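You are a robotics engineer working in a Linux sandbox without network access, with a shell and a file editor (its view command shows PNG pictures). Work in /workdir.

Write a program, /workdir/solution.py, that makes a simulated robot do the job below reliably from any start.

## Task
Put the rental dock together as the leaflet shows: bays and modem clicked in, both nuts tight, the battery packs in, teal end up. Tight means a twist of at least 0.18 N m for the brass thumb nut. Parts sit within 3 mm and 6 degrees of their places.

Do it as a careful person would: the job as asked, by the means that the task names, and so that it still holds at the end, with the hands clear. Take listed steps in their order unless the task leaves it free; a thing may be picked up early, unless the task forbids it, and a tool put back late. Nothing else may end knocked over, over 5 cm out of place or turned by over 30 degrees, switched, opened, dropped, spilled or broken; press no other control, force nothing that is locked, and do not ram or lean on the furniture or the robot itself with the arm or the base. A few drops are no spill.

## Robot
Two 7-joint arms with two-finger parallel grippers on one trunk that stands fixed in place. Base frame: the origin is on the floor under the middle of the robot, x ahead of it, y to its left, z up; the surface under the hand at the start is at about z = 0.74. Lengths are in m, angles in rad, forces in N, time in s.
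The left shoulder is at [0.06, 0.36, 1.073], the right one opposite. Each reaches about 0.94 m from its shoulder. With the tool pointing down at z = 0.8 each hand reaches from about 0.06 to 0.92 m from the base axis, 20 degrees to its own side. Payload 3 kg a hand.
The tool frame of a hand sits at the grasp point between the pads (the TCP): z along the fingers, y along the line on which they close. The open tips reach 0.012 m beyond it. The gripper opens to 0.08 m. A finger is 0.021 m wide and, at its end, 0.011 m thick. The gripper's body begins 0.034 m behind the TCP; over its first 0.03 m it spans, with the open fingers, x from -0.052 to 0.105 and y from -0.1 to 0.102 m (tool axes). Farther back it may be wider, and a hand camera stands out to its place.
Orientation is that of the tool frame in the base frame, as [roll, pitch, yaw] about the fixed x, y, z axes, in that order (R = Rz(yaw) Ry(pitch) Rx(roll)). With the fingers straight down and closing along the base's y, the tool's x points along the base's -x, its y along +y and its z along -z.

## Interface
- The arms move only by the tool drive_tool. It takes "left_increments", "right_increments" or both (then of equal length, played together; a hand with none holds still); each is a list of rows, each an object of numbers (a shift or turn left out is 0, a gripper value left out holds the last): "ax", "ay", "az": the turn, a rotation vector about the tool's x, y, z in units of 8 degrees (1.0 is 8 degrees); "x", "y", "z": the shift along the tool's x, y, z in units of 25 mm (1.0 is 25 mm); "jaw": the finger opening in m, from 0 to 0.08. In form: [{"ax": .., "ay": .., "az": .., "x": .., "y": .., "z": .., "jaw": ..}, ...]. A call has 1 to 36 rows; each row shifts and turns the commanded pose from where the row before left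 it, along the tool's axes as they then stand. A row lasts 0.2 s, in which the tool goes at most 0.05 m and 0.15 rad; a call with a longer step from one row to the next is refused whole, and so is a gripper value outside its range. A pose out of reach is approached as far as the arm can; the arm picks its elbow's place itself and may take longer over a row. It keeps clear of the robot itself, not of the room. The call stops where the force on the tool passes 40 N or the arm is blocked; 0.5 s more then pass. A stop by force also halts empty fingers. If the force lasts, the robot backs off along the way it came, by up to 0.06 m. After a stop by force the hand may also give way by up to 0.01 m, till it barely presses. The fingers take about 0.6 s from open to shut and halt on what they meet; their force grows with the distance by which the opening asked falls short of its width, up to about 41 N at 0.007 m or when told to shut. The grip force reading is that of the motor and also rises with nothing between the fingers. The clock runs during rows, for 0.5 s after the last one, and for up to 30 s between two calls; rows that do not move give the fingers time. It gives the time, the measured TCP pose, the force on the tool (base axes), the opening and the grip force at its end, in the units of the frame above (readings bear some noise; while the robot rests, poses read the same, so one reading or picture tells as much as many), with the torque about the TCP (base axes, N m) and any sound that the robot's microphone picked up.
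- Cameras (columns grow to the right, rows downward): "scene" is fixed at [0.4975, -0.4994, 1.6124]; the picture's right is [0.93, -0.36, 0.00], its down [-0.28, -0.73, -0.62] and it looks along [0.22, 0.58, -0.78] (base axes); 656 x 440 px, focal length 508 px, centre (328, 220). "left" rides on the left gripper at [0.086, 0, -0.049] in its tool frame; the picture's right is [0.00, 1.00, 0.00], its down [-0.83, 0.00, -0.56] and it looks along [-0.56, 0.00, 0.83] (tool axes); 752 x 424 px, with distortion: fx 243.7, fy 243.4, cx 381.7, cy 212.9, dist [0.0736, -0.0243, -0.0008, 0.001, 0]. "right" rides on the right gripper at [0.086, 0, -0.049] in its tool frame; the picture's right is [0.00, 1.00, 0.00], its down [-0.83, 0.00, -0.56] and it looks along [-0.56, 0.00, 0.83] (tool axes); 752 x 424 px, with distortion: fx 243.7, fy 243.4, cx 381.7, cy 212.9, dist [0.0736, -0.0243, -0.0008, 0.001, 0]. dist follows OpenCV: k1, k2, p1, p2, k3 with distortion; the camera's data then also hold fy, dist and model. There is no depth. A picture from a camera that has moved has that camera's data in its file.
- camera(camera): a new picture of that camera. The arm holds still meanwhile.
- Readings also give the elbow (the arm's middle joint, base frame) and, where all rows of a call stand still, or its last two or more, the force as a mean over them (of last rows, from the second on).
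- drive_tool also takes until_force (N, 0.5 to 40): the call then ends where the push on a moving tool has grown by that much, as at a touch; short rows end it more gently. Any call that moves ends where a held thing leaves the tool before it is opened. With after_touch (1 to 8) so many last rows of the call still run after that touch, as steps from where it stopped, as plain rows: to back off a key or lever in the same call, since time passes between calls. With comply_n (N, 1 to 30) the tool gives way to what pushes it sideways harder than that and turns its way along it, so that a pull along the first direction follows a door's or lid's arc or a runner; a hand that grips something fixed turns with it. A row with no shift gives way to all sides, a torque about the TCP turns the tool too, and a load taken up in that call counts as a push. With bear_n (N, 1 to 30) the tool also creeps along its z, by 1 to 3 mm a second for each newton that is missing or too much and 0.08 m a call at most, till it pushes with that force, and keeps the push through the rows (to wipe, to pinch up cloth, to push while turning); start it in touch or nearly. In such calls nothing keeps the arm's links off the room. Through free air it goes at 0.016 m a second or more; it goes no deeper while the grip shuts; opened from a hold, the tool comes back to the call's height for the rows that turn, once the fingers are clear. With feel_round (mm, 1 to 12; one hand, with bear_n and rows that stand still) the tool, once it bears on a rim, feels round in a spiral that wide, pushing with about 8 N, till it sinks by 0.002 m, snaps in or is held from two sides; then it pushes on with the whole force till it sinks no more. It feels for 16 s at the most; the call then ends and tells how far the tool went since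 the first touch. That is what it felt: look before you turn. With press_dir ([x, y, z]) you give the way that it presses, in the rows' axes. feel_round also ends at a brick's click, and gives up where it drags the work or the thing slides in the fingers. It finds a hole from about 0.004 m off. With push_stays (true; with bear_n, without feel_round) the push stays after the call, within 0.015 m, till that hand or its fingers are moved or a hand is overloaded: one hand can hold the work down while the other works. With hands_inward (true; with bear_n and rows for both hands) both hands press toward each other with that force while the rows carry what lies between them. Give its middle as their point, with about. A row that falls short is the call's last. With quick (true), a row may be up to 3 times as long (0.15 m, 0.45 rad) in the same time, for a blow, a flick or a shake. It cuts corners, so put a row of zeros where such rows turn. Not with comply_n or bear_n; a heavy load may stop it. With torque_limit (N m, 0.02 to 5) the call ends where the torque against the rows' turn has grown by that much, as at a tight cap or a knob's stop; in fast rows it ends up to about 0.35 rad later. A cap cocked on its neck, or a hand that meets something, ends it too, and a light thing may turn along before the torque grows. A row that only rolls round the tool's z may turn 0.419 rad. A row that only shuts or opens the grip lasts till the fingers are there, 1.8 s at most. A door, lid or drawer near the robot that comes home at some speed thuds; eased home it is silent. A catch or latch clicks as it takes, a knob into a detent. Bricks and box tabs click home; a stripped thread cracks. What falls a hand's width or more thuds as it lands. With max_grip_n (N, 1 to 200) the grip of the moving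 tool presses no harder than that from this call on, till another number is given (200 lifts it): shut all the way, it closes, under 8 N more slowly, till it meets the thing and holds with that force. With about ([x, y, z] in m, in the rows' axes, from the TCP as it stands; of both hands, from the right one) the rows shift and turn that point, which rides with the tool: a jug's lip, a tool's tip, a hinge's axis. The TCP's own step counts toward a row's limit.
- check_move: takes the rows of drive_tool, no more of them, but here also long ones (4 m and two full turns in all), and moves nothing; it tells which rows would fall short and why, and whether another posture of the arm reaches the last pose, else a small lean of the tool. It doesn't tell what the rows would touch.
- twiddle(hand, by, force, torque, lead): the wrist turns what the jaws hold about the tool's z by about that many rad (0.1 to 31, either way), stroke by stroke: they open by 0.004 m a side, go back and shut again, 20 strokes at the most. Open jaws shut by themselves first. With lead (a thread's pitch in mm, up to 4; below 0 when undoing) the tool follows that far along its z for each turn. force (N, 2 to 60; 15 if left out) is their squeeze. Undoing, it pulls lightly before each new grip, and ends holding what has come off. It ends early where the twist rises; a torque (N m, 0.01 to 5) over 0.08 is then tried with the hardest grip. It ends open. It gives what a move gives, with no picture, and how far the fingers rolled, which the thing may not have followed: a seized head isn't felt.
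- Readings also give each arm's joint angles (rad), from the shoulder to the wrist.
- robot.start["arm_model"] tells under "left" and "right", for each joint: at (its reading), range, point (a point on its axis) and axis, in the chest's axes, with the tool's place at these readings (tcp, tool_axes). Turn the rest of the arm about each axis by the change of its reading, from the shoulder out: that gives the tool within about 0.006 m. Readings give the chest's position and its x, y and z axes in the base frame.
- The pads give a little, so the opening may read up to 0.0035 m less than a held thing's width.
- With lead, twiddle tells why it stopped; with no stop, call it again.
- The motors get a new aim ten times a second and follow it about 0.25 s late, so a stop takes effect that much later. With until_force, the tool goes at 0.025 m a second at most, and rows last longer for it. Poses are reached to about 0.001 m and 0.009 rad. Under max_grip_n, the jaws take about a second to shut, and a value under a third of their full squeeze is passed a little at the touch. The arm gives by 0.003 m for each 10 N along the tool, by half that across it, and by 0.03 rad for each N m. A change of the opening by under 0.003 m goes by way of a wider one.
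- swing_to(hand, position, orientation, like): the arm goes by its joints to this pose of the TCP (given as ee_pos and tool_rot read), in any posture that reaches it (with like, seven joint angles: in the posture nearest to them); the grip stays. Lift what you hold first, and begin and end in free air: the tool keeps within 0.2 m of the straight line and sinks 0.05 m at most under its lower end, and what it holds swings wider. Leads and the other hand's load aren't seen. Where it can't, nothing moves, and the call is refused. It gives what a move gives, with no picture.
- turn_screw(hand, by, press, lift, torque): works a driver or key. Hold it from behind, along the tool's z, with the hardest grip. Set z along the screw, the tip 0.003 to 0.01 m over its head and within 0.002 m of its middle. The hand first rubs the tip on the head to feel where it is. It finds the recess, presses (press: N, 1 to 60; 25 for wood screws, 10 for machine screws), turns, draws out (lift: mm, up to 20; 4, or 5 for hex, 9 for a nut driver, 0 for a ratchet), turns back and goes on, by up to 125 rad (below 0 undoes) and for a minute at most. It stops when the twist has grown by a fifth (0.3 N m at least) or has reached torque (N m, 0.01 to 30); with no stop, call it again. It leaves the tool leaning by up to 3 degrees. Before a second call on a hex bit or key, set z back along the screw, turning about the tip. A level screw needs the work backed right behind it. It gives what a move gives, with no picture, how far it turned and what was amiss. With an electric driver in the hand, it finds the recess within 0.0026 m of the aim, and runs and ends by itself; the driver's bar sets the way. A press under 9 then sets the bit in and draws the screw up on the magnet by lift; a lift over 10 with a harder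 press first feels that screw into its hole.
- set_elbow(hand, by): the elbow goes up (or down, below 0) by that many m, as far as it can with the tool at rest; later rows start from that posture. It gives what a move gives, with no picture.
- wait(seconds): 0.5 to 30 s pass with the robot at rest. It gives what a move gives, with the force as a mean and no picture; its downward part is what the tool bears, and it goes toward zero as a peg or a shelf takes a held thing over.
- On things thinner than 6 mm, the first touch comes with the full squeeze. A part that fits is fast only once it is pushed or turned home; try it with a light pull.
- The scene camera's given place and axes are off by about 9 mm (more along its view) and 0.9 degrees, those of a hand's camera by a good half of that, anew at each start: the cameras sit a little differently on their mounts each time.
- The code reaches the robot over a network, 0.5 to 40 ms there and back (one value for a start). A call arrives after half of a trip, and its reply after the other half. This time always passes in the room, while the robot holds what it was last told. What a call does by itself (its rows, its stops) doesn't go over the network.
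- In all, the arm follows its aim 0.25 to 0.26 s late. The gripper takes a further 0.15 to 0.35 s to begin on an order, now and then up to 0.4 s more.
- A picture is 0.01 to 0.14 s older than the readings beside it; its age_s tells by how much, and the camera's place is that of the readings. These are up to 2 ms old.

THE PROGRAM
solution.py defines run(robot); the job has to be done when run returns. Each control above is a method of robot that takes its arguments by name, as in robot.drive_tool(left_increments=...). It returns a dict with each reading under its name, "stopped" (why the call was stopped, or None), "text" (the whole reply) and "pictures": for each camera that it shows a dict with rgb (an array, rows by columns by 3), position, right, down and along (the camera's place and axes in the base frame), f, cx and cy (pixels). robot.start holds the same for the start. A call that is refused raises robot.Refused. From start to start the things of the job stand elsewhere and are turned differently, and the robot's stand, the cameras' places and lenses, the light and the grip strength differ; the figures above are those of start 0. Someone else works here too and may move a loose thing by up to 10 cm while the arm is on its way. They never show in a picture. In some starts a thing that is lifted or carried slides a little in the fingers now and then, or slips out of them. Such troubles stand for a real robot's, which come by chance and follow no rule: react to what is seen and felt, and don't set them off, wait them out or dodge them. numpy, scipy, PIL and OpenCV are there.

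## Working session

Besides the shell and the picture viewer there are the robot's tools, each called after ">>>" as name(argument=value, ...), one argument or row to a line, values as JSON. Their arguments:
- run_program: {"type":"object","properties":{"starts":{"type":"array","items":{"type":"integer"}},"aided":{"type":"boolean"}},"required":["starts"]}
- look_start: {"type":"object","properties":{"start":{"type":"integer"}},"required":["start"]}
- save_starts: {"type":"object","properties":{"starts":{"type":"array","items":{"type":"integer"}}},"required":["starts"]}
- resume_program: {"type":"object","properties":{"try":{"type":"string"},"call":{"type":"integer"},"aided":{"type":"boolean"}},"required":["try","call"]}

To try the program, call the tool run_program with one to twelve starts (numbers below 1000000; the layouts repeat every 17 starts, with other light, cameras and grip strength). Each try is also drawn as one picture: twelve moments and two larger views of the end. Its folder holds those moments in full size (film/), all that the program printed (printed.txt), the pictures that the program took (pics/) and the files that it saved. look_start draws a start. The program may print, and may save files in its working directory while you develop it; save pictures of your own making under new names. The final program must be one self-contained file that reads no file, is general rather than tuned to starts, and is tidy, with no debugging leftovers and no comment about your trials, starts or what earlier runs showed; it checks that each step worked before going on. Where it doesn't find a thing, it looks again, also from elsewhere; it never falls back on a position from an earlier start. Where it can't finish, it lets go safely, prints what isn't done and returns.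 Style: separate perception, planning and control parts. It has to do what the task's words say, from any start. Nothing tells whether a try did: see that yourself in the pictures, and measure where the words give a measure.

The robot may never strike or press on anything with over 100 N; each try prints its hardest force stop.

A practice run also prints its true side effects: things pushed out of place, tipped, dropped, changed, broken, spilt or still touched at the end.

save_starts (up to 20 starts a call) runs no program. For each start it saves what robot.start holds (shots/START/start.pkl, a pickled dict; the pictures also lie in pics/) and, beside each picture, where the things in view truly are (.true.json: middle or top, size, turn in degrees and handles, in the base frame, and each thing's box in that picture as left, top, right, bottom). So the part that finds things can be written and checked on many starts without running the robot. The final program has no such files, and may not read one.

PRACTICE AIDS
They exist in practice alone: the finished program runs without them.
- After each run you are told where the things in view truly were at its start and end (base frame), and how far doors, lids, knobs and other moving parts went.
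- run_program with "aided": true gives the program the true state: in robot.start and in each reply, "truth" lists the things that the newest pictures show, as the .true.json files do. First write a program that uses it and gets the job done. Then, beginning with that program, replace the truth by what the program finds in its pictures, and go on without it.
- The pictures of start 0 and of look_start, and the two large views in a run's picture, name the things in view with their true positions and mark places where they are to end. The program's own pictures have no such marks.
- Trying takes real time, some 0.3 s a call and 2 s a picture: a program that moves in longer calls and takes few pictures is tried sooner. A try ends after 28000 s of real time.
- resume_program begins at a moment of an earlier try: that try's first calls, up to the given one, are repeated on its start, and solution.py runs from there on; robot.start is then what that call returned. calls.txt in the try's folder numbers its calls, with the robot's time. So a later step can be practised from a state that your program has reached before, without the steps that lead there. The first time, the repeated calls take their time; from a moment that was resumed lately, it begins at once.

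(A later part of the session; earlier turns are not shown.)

View /workdir/tmp/m1.png

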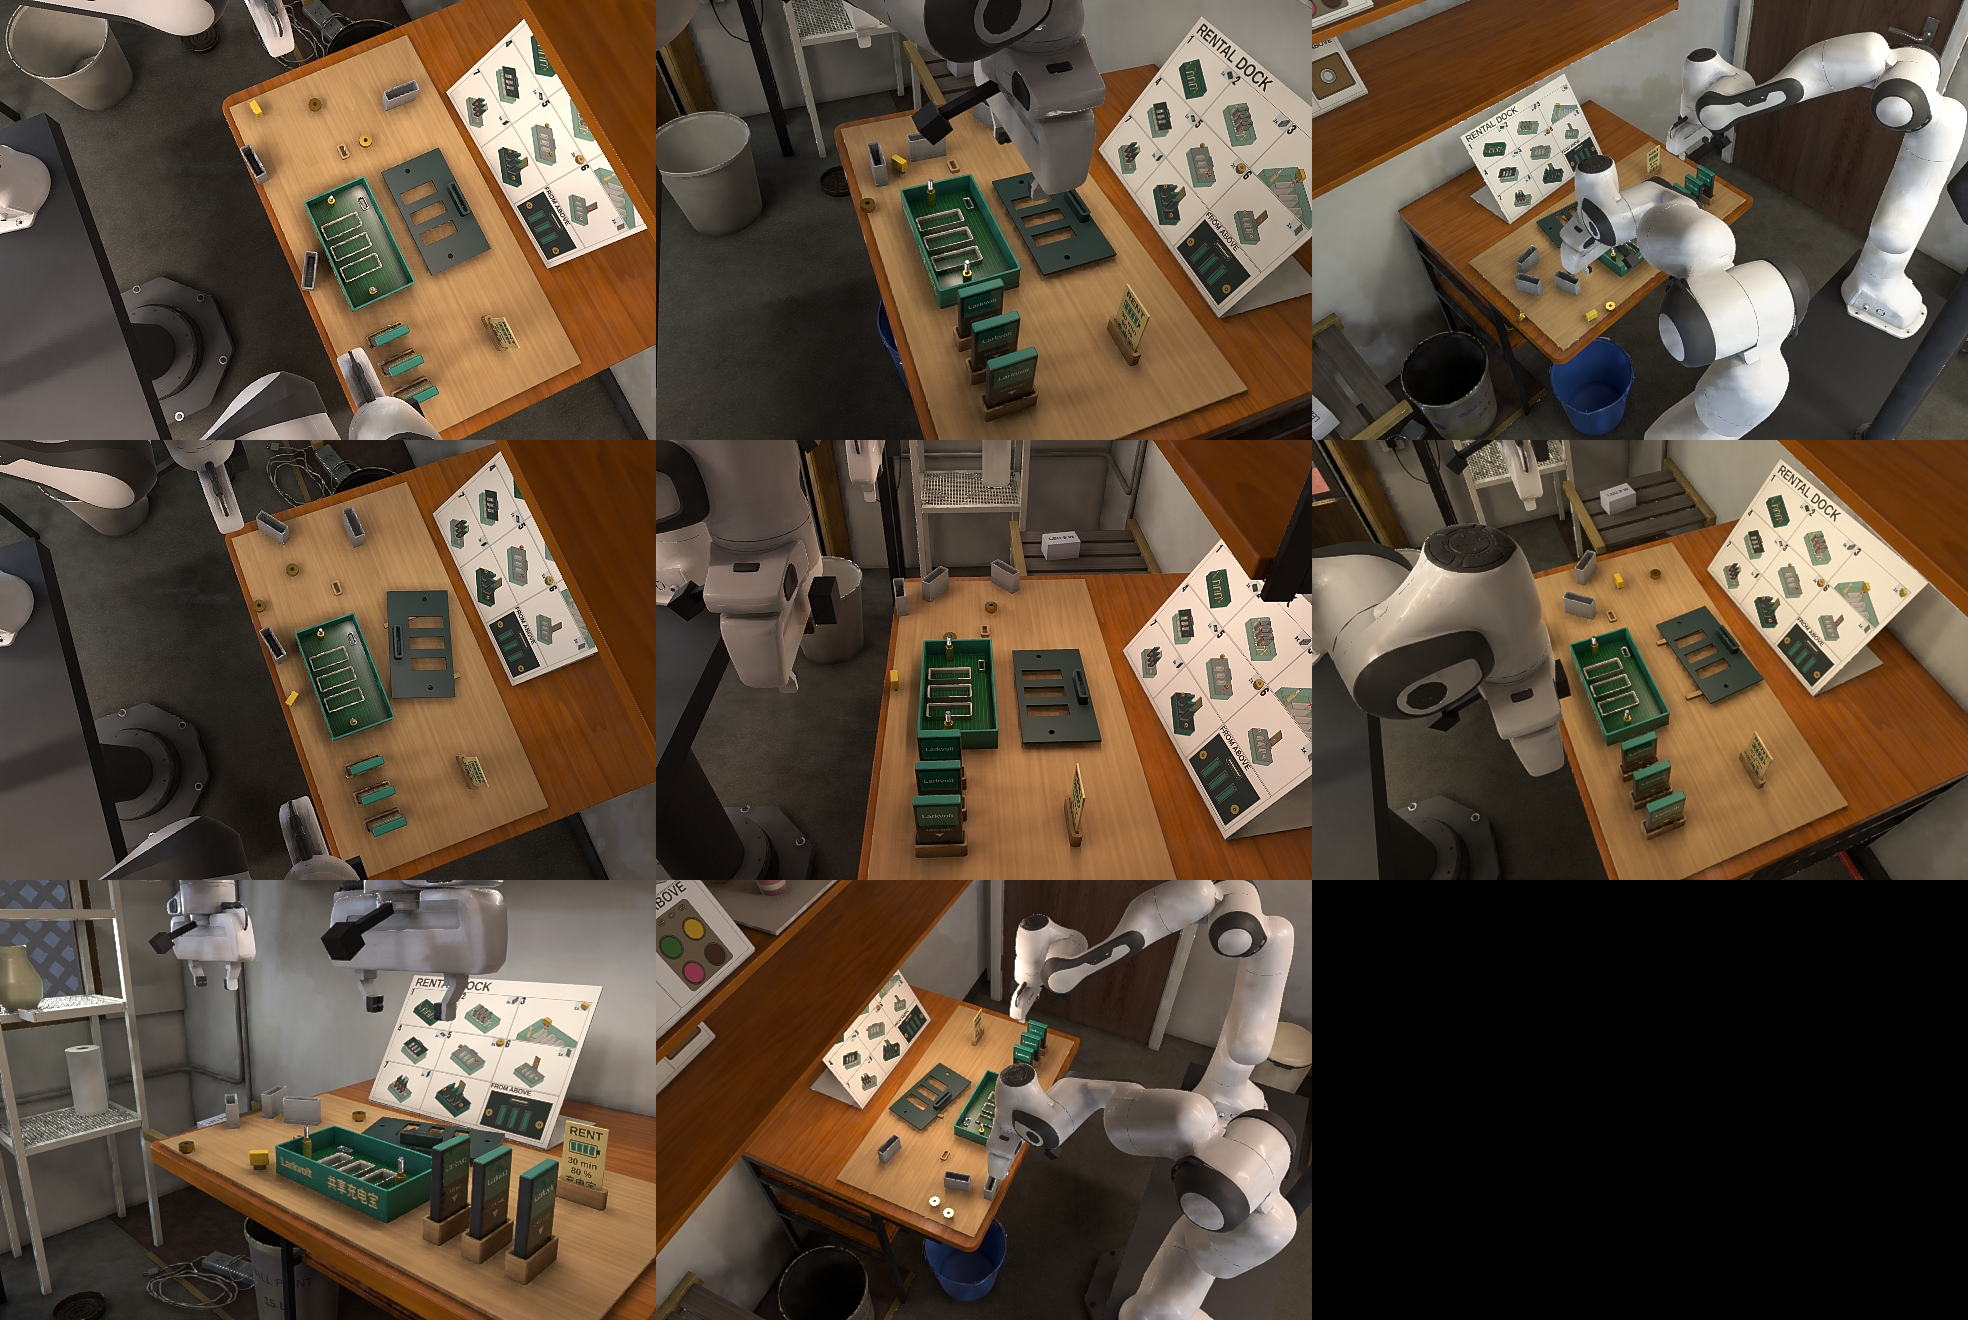

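```bash
cd /workdir; python3 - <<'E'
import json,glob
for s in range(17):
    seen=set()
    for c in ['scene','left','right']:
        for t in json.load(open(f'shots/{s}/pics/000_{c}.true.json'))['things']:
            if (t['tilt']!=0 or set(t)-{'name','centre','size','yaw','tilt','foot_top_z','box'}) and t['name']+str(t['centre']) not in seen:
                seen.add(t['name']+str(t['centre'])); print(s,t)
E
mkdir -p dev; cat > dev/base.py <<'E'
import numpy as np, cv2, pickle, json, time
from scipy.spatial.transform import Rotation as Rot

def down(yaw=0.0, lean=0.0, lean_dir=0.0):
    R = Rot.from_euler('z', yaw).as_matrix() @ np.diag([-1., 1., -1.])
    ax = np.array([np.sin(lean_dir), -np.cos(lean_dir), 0])
    return Rot.from_rotvec(ax*lean).as_matrix() @ R

class Bot:
    def __init__(s, robot):
        s.r = robot; s.last = robot.start; s.log=[]
    def pose(s, h):
        return np.array(s.last[h+'_ee_pos']), Rot.from_euler('xyz', s.last[h+'_tool_rot']).as_matrix()
    def rows(s, h, p, R, step=0.04, astep=0.12, jaw=None):
        p0, R0 = s.pose(h)
        if R is None: R = R0
        rv = Rot.from_matrix(R0.T@R).as_rotvec()
        n = int(max(1, np.ceil(np.linalg.norm(p-p0)/step), np.ceil(np.linalg.norm(rv)/astep)))
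        rows=[]
        for i in range(n):
            Ri = R0@Rot.from_rotvec(rv*i/n).as_matrix()
            d = Ri.T@(p-p0)/n/0.025
            a = rv/n/np.radians(8)
            row=dict(x=d[0],y=d[1],z=d[2],ax=a[0],ay=a[1],az=a[2])
            if jaw is not None: row['jaw']=jaw
            rows.append({k:float(v) for k,v in row.items()})
        return rows
    def drive(s, h, rows, **kw):
        s.last = s.r.drive_tool(**{h+'_increments':rows}, **kw)
        return s.last
    def move(s, h, p, R=None, step=0.04, astep=0.12, jaw=None, **kw):
        p=np.array(p,float)
        rows=s.rows(h,p,R,step,astep,jaw)
        for i in range(0,len(rows),36):
            s.drive(h, rows[i:i+36], **kw)
            if s.last['stopped']: break
        p1,R1=s.pose(h)
        print('move',h,np.round(p,4),'err mm',np.round((p1-p)*1e3,1),'deg',None if R is None else np.round(np.degrees(Rot.from_matrix(R1@R.T).as_rotvec()),2),s.last['stopped'],'F',s.last[h+'_wrist_force'],'w',s.last[h+'_width'],'t',s.last['clock'])
        return s.last
    def jaw(s,h,w,**kw):
        s.drive(h,[dict(jaw=w)],**kw)
        print('jaw',w,s.last[h+'_width'],s.last[h+'_grasp_force'])
    def pic(s, cam, name=None):
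        rep = s.r.camera(camera=cam)
        s.log.append((name,cam,rep))
        return rep
    def save(s,name='log.pkl'):
        pickle.dump(s.log,open(name,'wb'))
E
cat > dev/e1.py <<'E'
def run(robot):
    b=Bot(robot)
    print(robot.start.keys())
    r=b.move('right',[0.45,-0.40,1.05],down())
    print(r['text']); print(r.keys(), r['pictures'].keys())
    r=b.move('left',[0.62,0.10,1.0],down())
    r=b.pic('left'); print(r['text'], r.keys())
    b.pic('scene')
    b.move('left',[0.85,0.08,0.98],down(0,0.45,0)); b.pic('left'); b.pic('scene')
    b.move('left',[0.91,0.12,0.93],down(0,0.6,0)); b.pic('left'); b.pic('scene')
    b.move('left',[0.75,0.12,0.98],down(0,0.0,0))
    b.move('left',[0.65,0.06,0.86],down()); b.pic('left')
    b.move('left',[0.66,0.06,0.90],down(0,-0.5,0)); b.pic('left')
    b.move('left',[0.78,0.06,0.86],down(0,0,0)); b.pic('left')
    b.move('left',[0.607,0.225,0.84],down(0,0,0)); b.pic('left')
    b.move('left',[0.607,0.225,0.84],down(0.8,0,0)); b.pic('left')
    b.move('left',[0.752,0.389,0.84],down(0,0,0)); 
    b.move('left',[0.752,0.389,0.78],down(0,0,0)); b.pic('left')
    b.move('left',[0.752,0.389,0.95],down(0,0,0)); 
    b.move('left',[0.55,0.4,1.0],down(0,0,0)); 
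    b.move('right',[0.556,-0.028,1.0],down()); 
    b.move('right',[0.55,-0.028,0.83],down()); b.pic('right')
    b.move('right',[0.55,-0.028,0.95],down()); 
    b.move('right',[0.60,-0.17,0.91],down()); b.pic('right')
    b.move('right',[0.78,-0.2,0.91],down()); b.pic('right')
    b.move('right',[0.76,-0.2,0.87],down(0,0.4,0)); b.pic('right')
    b.save()
E
cat dev/base.py dev/e1.py > solution.py
```

```text
1 {'name': 'dock cover', 'centre': [0.8, -0.126, 0.771], 'size': [0.23, 0.13, 0.026], 'yaw': 92.0, 'tilt': 5, 'foot_top_z': [0.748, 0.793], 'box': [230, 134, 325, 202]}
2 {'name': 'dock cover', 'centre': [0.884, -0.18, 0.77], 'size': [0.23, 0.13, 0.026], 'yaw': 101.0, 'tilt': 4, 'foot_top_z': [0.748, 0.792], 'box': [225, 178, 252, 211]}
2 {'name': 'brass thumb nut', 'centre': [0.705, 0.313, 0.752], 'size': [0.026, 0.026, 0.016], 'yaw': -5.0, 'tilt': 90, 'foot_top_z': [0.735, 0.769], 'box': [208, 339, 223, 354]}
4 {'name': 'dock cover', 'centre': [0.849, 0.022, 0.769], 'size': [0.23, 0.13, 0.026], 'yaw': -102.0, 'tilt': 4, 'foot_top_z': [0.748, 0.79], 'box': [328, 178, 376, 223]}
11 {'name': 'brass thumb nut', 'centre': [0.684, 0.351, 0.751], 'size': [0.026, 0.026, 0.016], 'yaw': 15.0, 'tilt': 54, 'foot_top_z': [0.733, 0.77], 'box': [204, 310, 213, 321]}
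```

>>> run_program(
  starts=[0],
  aided=true,
)

```text
start 0: the program ran to its end; ended at 35 s after 36 calls; force stops 0; side effects: none; picture: runs/003_start0/film.png
truly, at the start (base frame, m): dock cover middle [0.82, 0.06, 0.771], turned -90.0 degrees; rent sign middle [0.815, -0.2, 0.803], turned -90.0 degrees; slim battery pack middle [0.625, -0.12, 0.808], turned -90.0 degrees; slim battery pack middle [0.625, -0.175, 0.808], turned -90.0 degrees; slim battery pack middle [0.625, -0.23, 0.808], turned -90.0 degrees; charging bay middle [0.607, 0.225, 0.773], turned -66.0 degrees; charging bay middle [0.794, 0.343, 0.773], turned -175.0 degrees; charging bay middle [0.594, 0.43, 0.773], turned 150.0 degrees; modem plug middle [0.556, -0.028, 0.763], turned 30.0 degrees; brass thumb nut middle [0.88, 0.21, 0.756], turned -152.0 degrees; brass thumb nut middle [0.752, 0.389, 0.756], turned 79.0 degrees; rental dock case middle [0.65, 0.06, 0.783], turned -90.0 degrees; rental dock board middle [0.735, 0.06, 0.758], turned -90.0 degrees
truly, at the end (base frame, m): dock cover middle [0.82, 0.06, 0.771], turned -90.0 degrees; rent sign middle [0.815, -0.2, 0.803], turned -90.0 degrees; slim battery pack middle [0.625, -0.23, 0.808], turned -90.0 degrees; charging bay middle [0.607, 0.225, 0.773], turned -66.0 degrees; charging bay middle [0.794, 0.343, 0.773], turned -175.0 degrees; charging bay middle [0.594, 0.43, 0.773], turned 150.0 degrees; brass thumb nut middle [0.88, 0.21, 0.756], turned -152.0 degrees; brass thumb nut middle [0.752, 0.389, 0.756], turned 79.0 degrees; rental dock board middle [0.735, 0.06, 0.758], turned -90.0 degrees; rental dock case middle [0.65, 0.06, 0.783], turned -90.0 degrees; rental dock leaflet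 middle [1.098, -0.027, 0.873], turned -80.0 degrees
rce', 'right_ft_torque', 'right_width', 'right_grasp_force', 'right_joint angles', 'right_elbow', "right joints allow a turn about the tool's z of", 'chest position', 'chest axes', 'truth', 'pictures']) dict_keys([])
move left [0.62 0.1  1.  ] err mm [ 0.5 -0.9  0.5] deg [0.21 0.11 0.09] None F [0.6, -0.2, -0.2] w 0.0799 t 4.0
taken dict_keys(['stopped', 'text', 'taken', 'truth', 'pictures'])
move left [0.85 0.08 0.98] err mm [-1.5 -0.6 -0.5] deg [-0.29  0.06 -0.17] None F [-0.5, 0.1, -0.1] w 0.0799 t 5.9
move left [0.91 0.12 0.93] err mm [1.5 0.3 0.5] deg [ 0.26 -0.23 -0.08] None F [0.1, -0.7, 0.1] w 0.0799 t 7.8
move left [0.75 0.12 0.98] err mm [ 0.  -1.7  2.1] deg [-0.21 -0.17 -0.09] None F [-0.6, -0.5, -0.9] w 0.0799 t 9.6
move left [0.65 0.06 0.86] err mm [ 1.1  2.  -0.9] deg [0.02 0.17 0.21] None F [0.4, 0.9, -0.2] w 0.0799 t 11.1
move left [0.66 0.06 0.9 ] err mm [-1.4 -0.4 -0.2] deg [-0.08  0.23  0.02] None F [-0.3, 0.2, -0.7] w 0.0799 t 13.4
move left [0.78 0.06 0.86] err mm [ 1.3 -0.4  0.2] deg [ 0.09 -0.   -0.09] None F [0.3, -0.2, 0.6] w 0.0799 t 15.0
move left [0.607 0.225 0.84 ] err mm [-2.8  0.7 -1.6] deg [ 0.03 -0.29 -0.09] None F [0.1, 0.1, -0.6] w 0.0799 t 17.1
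move left [0.607 0.225 0.84 ] err mm [ 1.5 -0.7  0.4] deg [-0.02 -0.02  0.26] None F [-0.5, -0.1, -0.1] w 0.0799 t 19.0
move left [0.752 0.389 0.84 ] err mm [ 0.3 -1.7 -1.1] deg [-0.09  0.29 -0.32] None F [0.9, 0.0, 0.7] w 0.0799 t 21.0
move left [0.752 0.389 0.78 ] err mm [ 0.4  0.1 -0.7] deg [ 0.32 -0.11  0.03] None F [0.1, 1.0, 0.5] w 0.0799 t 22.0
move left [0.752 0.389 0.95 ] err mm [-0.5  2.7  0. ] deg [-0.09 -0.11 -0.03] None F [-0.3, -0.9, -0.9] w 0.0799 t 23.6
move left [0.55 0.4  1.  ] err mm [ 0.4 -0.1  1.1] deg [-0.09 -0.4  -0.02] None F [0.4, 0.1, -0.3] w 0.0799 t 25.3
move right [ 0.556 -0.028  1.   ] err mm [-0.6 -0.2  1.3] deg [-0.21  0.11 -0.09] None F [-0.2, -0.1, -0.2] w 0.08 t 27.8
move right [ 0.55  -0.028  0.83 ] err mm [ 0.7  0.9 -0.4] deg [-0.02  0.   -0.03] None F [0.9, -0.5, 0.8] w 0.08 t 29.3
move right [ 0.55  -0.028  0.95 ] err mm [-0.8 -0.1  1.8] deg [-0.02  0.   -0.03] None F [0.7, 0.4, -0.6] w 0.08 t 30.7
move right [ 0.6  -0.17  0.91] err mm [ 1.8 -1.2 -3.2] deg [ 0.49 -0.11  0.21] None F [0.0, 0.9, -0.1] w 0.08 t 32.0
move right [ 0.78 -0.2   0.91] err mm [-1.9  1.2  1. ] deg [-0.09  0.4   0.21] None F [-0.5, 0.9, 0.2] w 0.08 t 33.5
move right [ 0.76 -0.2   0.87] err mm [ 0.6  0.8 -0.3] deg [-0.03 -0.57 -0.28] None F [0.3, 0.9, 0.7] w 0.08 t 34.9
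```

```bash
cd /workdir; ls runs/003_start0 runs/003_start0/*/; head -c 2500 runs/003_start0/printed.txt; cat runs/003_start0/calls.txt | cut -c1-200 | head -20
```

```text
runs/003_start0:
calls.txt
film
film.png
log.pkl
pics
printed.txt
solution.py

runs/003_start0/film/:
00_0s.png
01_4s.png
02_4s.png
03_6s.png
04_8s.png
05_13s.png
06_13s.png
07_19s.png
08_25s.png
09_31s.png
10_31s.png
11_35s.png

runs/003_start0/pics/:
000_left.json
000_left.png
000_right.json
000_right.png
000_scene.json
000_scene.png
003_left.json
003_left.png
004_scene.json
004_scene.png
006_left.json
006_left.png
007_scene.json
007_scene.png
009_left.json
009_left.png
010_scene.json
010_scene.png
013_left.json
013_left.png
016_left.json
016_left.png
018_left.json
018_left.png
020_left.json
020_left.png
023_left.json
023_left.png
026_left.json
026_left.png
032_right.json
032_right.png
036_right.json
036_right.png
038_right.json
038_right.png
040_right.json
040_right.png
dict_keys(['stopped', 'text', 'clock', 'left_ee_pos', 'left_tool_rot', 'left_wrist_force', 'left_ft_torque', 'left_width', 'left_grasp_force', 'left_joint angles', 'left_elbow', 'right_ee_pos', 'right_tool_rot', 'right_wrist_force', 'right_ft_torque', 'right_width', 'right_grasp_force', 'right_joint angles', 'right_elbow', 'chest position', 'chest axes', 'truth', 'pictures', 'arm_model'])
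move right [ 0.45 -0.4   1.05] err mm [ 0.5  0.5 -1.5] deg [ 0.21 -0.11  0.09] None F [-0.2, 1.6, -0.3] w 0.08 t 2.2
clock: 2.2
left_ee_pos: [0.5501, 0.3076, 1.0267]
left_tool_rot: [-3.141, 0.0, -3.142]
left_wrist_force: [-0.5, 0.2, 0.1]
left_ft_torque: [0.01, -0.02, 0.0]
left_width: 0.0799
left_grasp_force: 0.1
left_joint angles: [0.049, -0.11, 0.058, 2.32, 0.009, 0.934, 0.101]
left_elbow: [0.1071, 0.3521, 1.3983]
right_ee_pos: [0.4505, -0.3995, 1.0485]
right_tool_rot: [3.138, 0.002, -3.14]
right_wrist_force: [-0.2, 1.6, -0.3]
right_ft_torque: [-0.04, 0.01, -0.01]
right_width: 0.08
right_grasp_force: 0.2
right_joint angles: [0.094, -0.459, -0.188, 2.592, -0.096, 1.004, -0.026]
right_elbow: [-0.0045, -0.3844, 1.3907]
right joints allow a turn about the tool's z of: [2.967, -4.363]
chest position: [0.0002, 0.0001, 1.0731]
chest axes: [[1.0, -0.0001, -0.0001], [0.0001, 1.0, -0.0002], [0.0001, 0.0002, 1.0]]
dict_keys(['stopped', 'text', 'clock', 'left_ee_pos', 'left_tool_rot', 'left_wrist_force', 'left_ft_torque', 'left_width', 'left_grasp_force', 'left_joint angles', 'left_elbow', 'right_ee_pos', 'right_tool_rot', 'right_wrist_force', 'right_ft_torque', 'right_width', 'right_grasp_force', 'right_joint angles', 'right_elbow', "right joints allow a turn about the tool's z of", 'chest position', 'chest axes', 'truth', 'pictures']) dict_keys([])
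move left [0.62 0.1  1.  ] err mm [ 0.5 -0.9  0.5] deg [0.21 0.11 0.09] None F [0.6, -0.2, -0.2] w 0.0799 t 4.0
taken dict_keys(['stopped', 'text', 'taken', 'truth', 'pictures'])
move left [0.85 0.08 0.98] err mm [-1.5 -0.6 -0.5] deg [-0.29  0.06 -0.17] None F [-0.5, 0.1, -0.1] w 0.0799 t 5.9
move left [0.91 0.12 0.93] err mm [1.5 0.3 0.5] deg [ 0.26 -0.23 -0.08] None F [0.1, -0.7, 0.1] w 0.0799 t 7.8
move left [0.75 0.12 0.98] err mm [ 0.  -1.7  2.1] deg [-0.21 -0.17 -0.09] None F [-0.6, -0.5, -0.9] w 0.0799 t 9.6
move left [0.65 0.06 0.86] err mm [ 1.1  2.  -0.9] deg [0.02 0.17 0.21] None F [0.4, 0.9, -0.2] w 0.0799 t 11.1
move left [0.66 0.06 0.9 ] err mm [-1.4 -0.4 -0.2] deg [-0.08  0.23  0.02] None F [-0.3, 0.2, -0.7] w 0.0799 t 131 2.2 s drive_tool
2 4.0 s drive_tool
3 4.0 s camera
4 4.0 s camera
5 5.9 s drive_tool
6 5.9 s camera
7 6.0 s camera
8 7.8 s drive_tool
9 7.8 s camera
10 7.9 s camera
11 9.6 s drive_tool
12 11.1 s drive_tool
13 11.1 s camera
14 13.4 s drive_tool
15 13.4 s camera
16 15.0 s drive_tool
17 15.0 s camera
18 17.1 s drive_tool
19 17.1 s camera
20 19.0 s drive_tool
```

View /workdir/runs/003_start0/film.png

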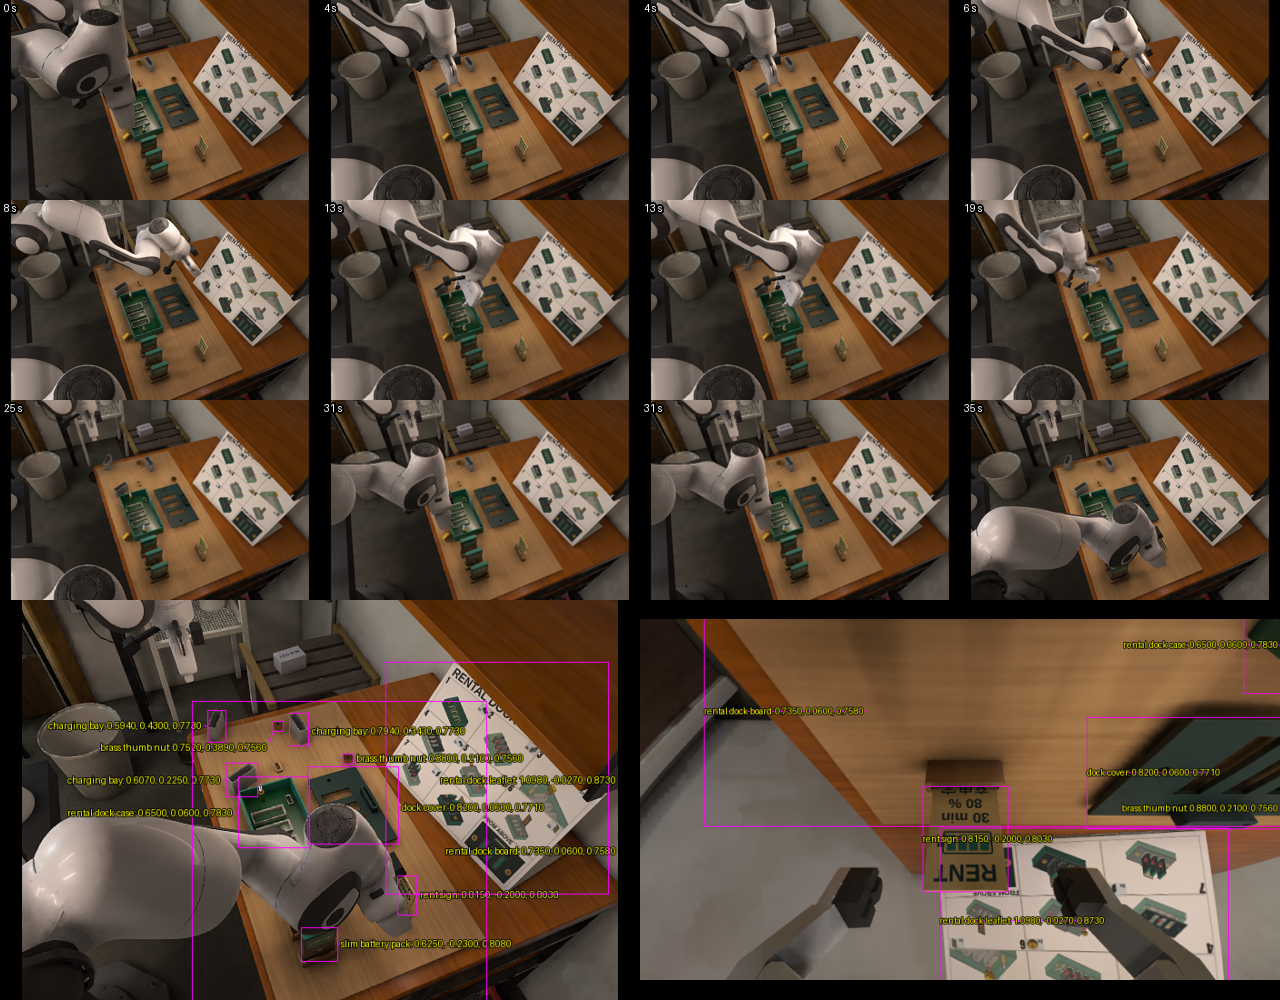

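```bash
cd /workdir; cat > dev/mont.py <<'E'
import cv2,numpy as np,sys
out=sys.argv[1]; cols=int(sys.argv[2]); sc=float(sys.argv[3]); fs=sys.argv[4:]
ims=[]
for f in fs:
    im=cv2.imread(f)
    if 'left' in f or 'right' in f: im=im[::-1,::-1]
    im=cv2.resize(im,None,fx=sc,fy=sc,interpolation=cv2.INTER_CUBIC)
    cv2.putText(im,f.split('/')[-1],(5,15),0,0.5,(0,255,255),1)
    ims.append(im)
H=max(i.shape[0] for i in ims);W=max(i.shape[1] for i in ims)
ims=[cv2.copyMakeBorder(i,0,H-i.shape[0],0,W-i.shape[1],0) for i in ims]
while len(ims)%cols: ims.append(ims[0]*0)
cv2.imwrite(out,np.vstack([np.hstack(ims[i:i+cols]) for i in range(0,len(ims),cols)]))
E
P=runs/003_start0/pics; python3 dev/mont.py tmp/a.png 1 2 $P/009_left.png;  python3 dev/mont.py tmp/b.png 2 1.25 $P/013_left.png $P/016_left.png $P/018_left.png $P/020_left.png $P/023_left.png $P/026_left.png; python3 dev/mont.py tmp/c.png 2 1.25 $P/0[34]*_right.png
```

```text
(no output)
```

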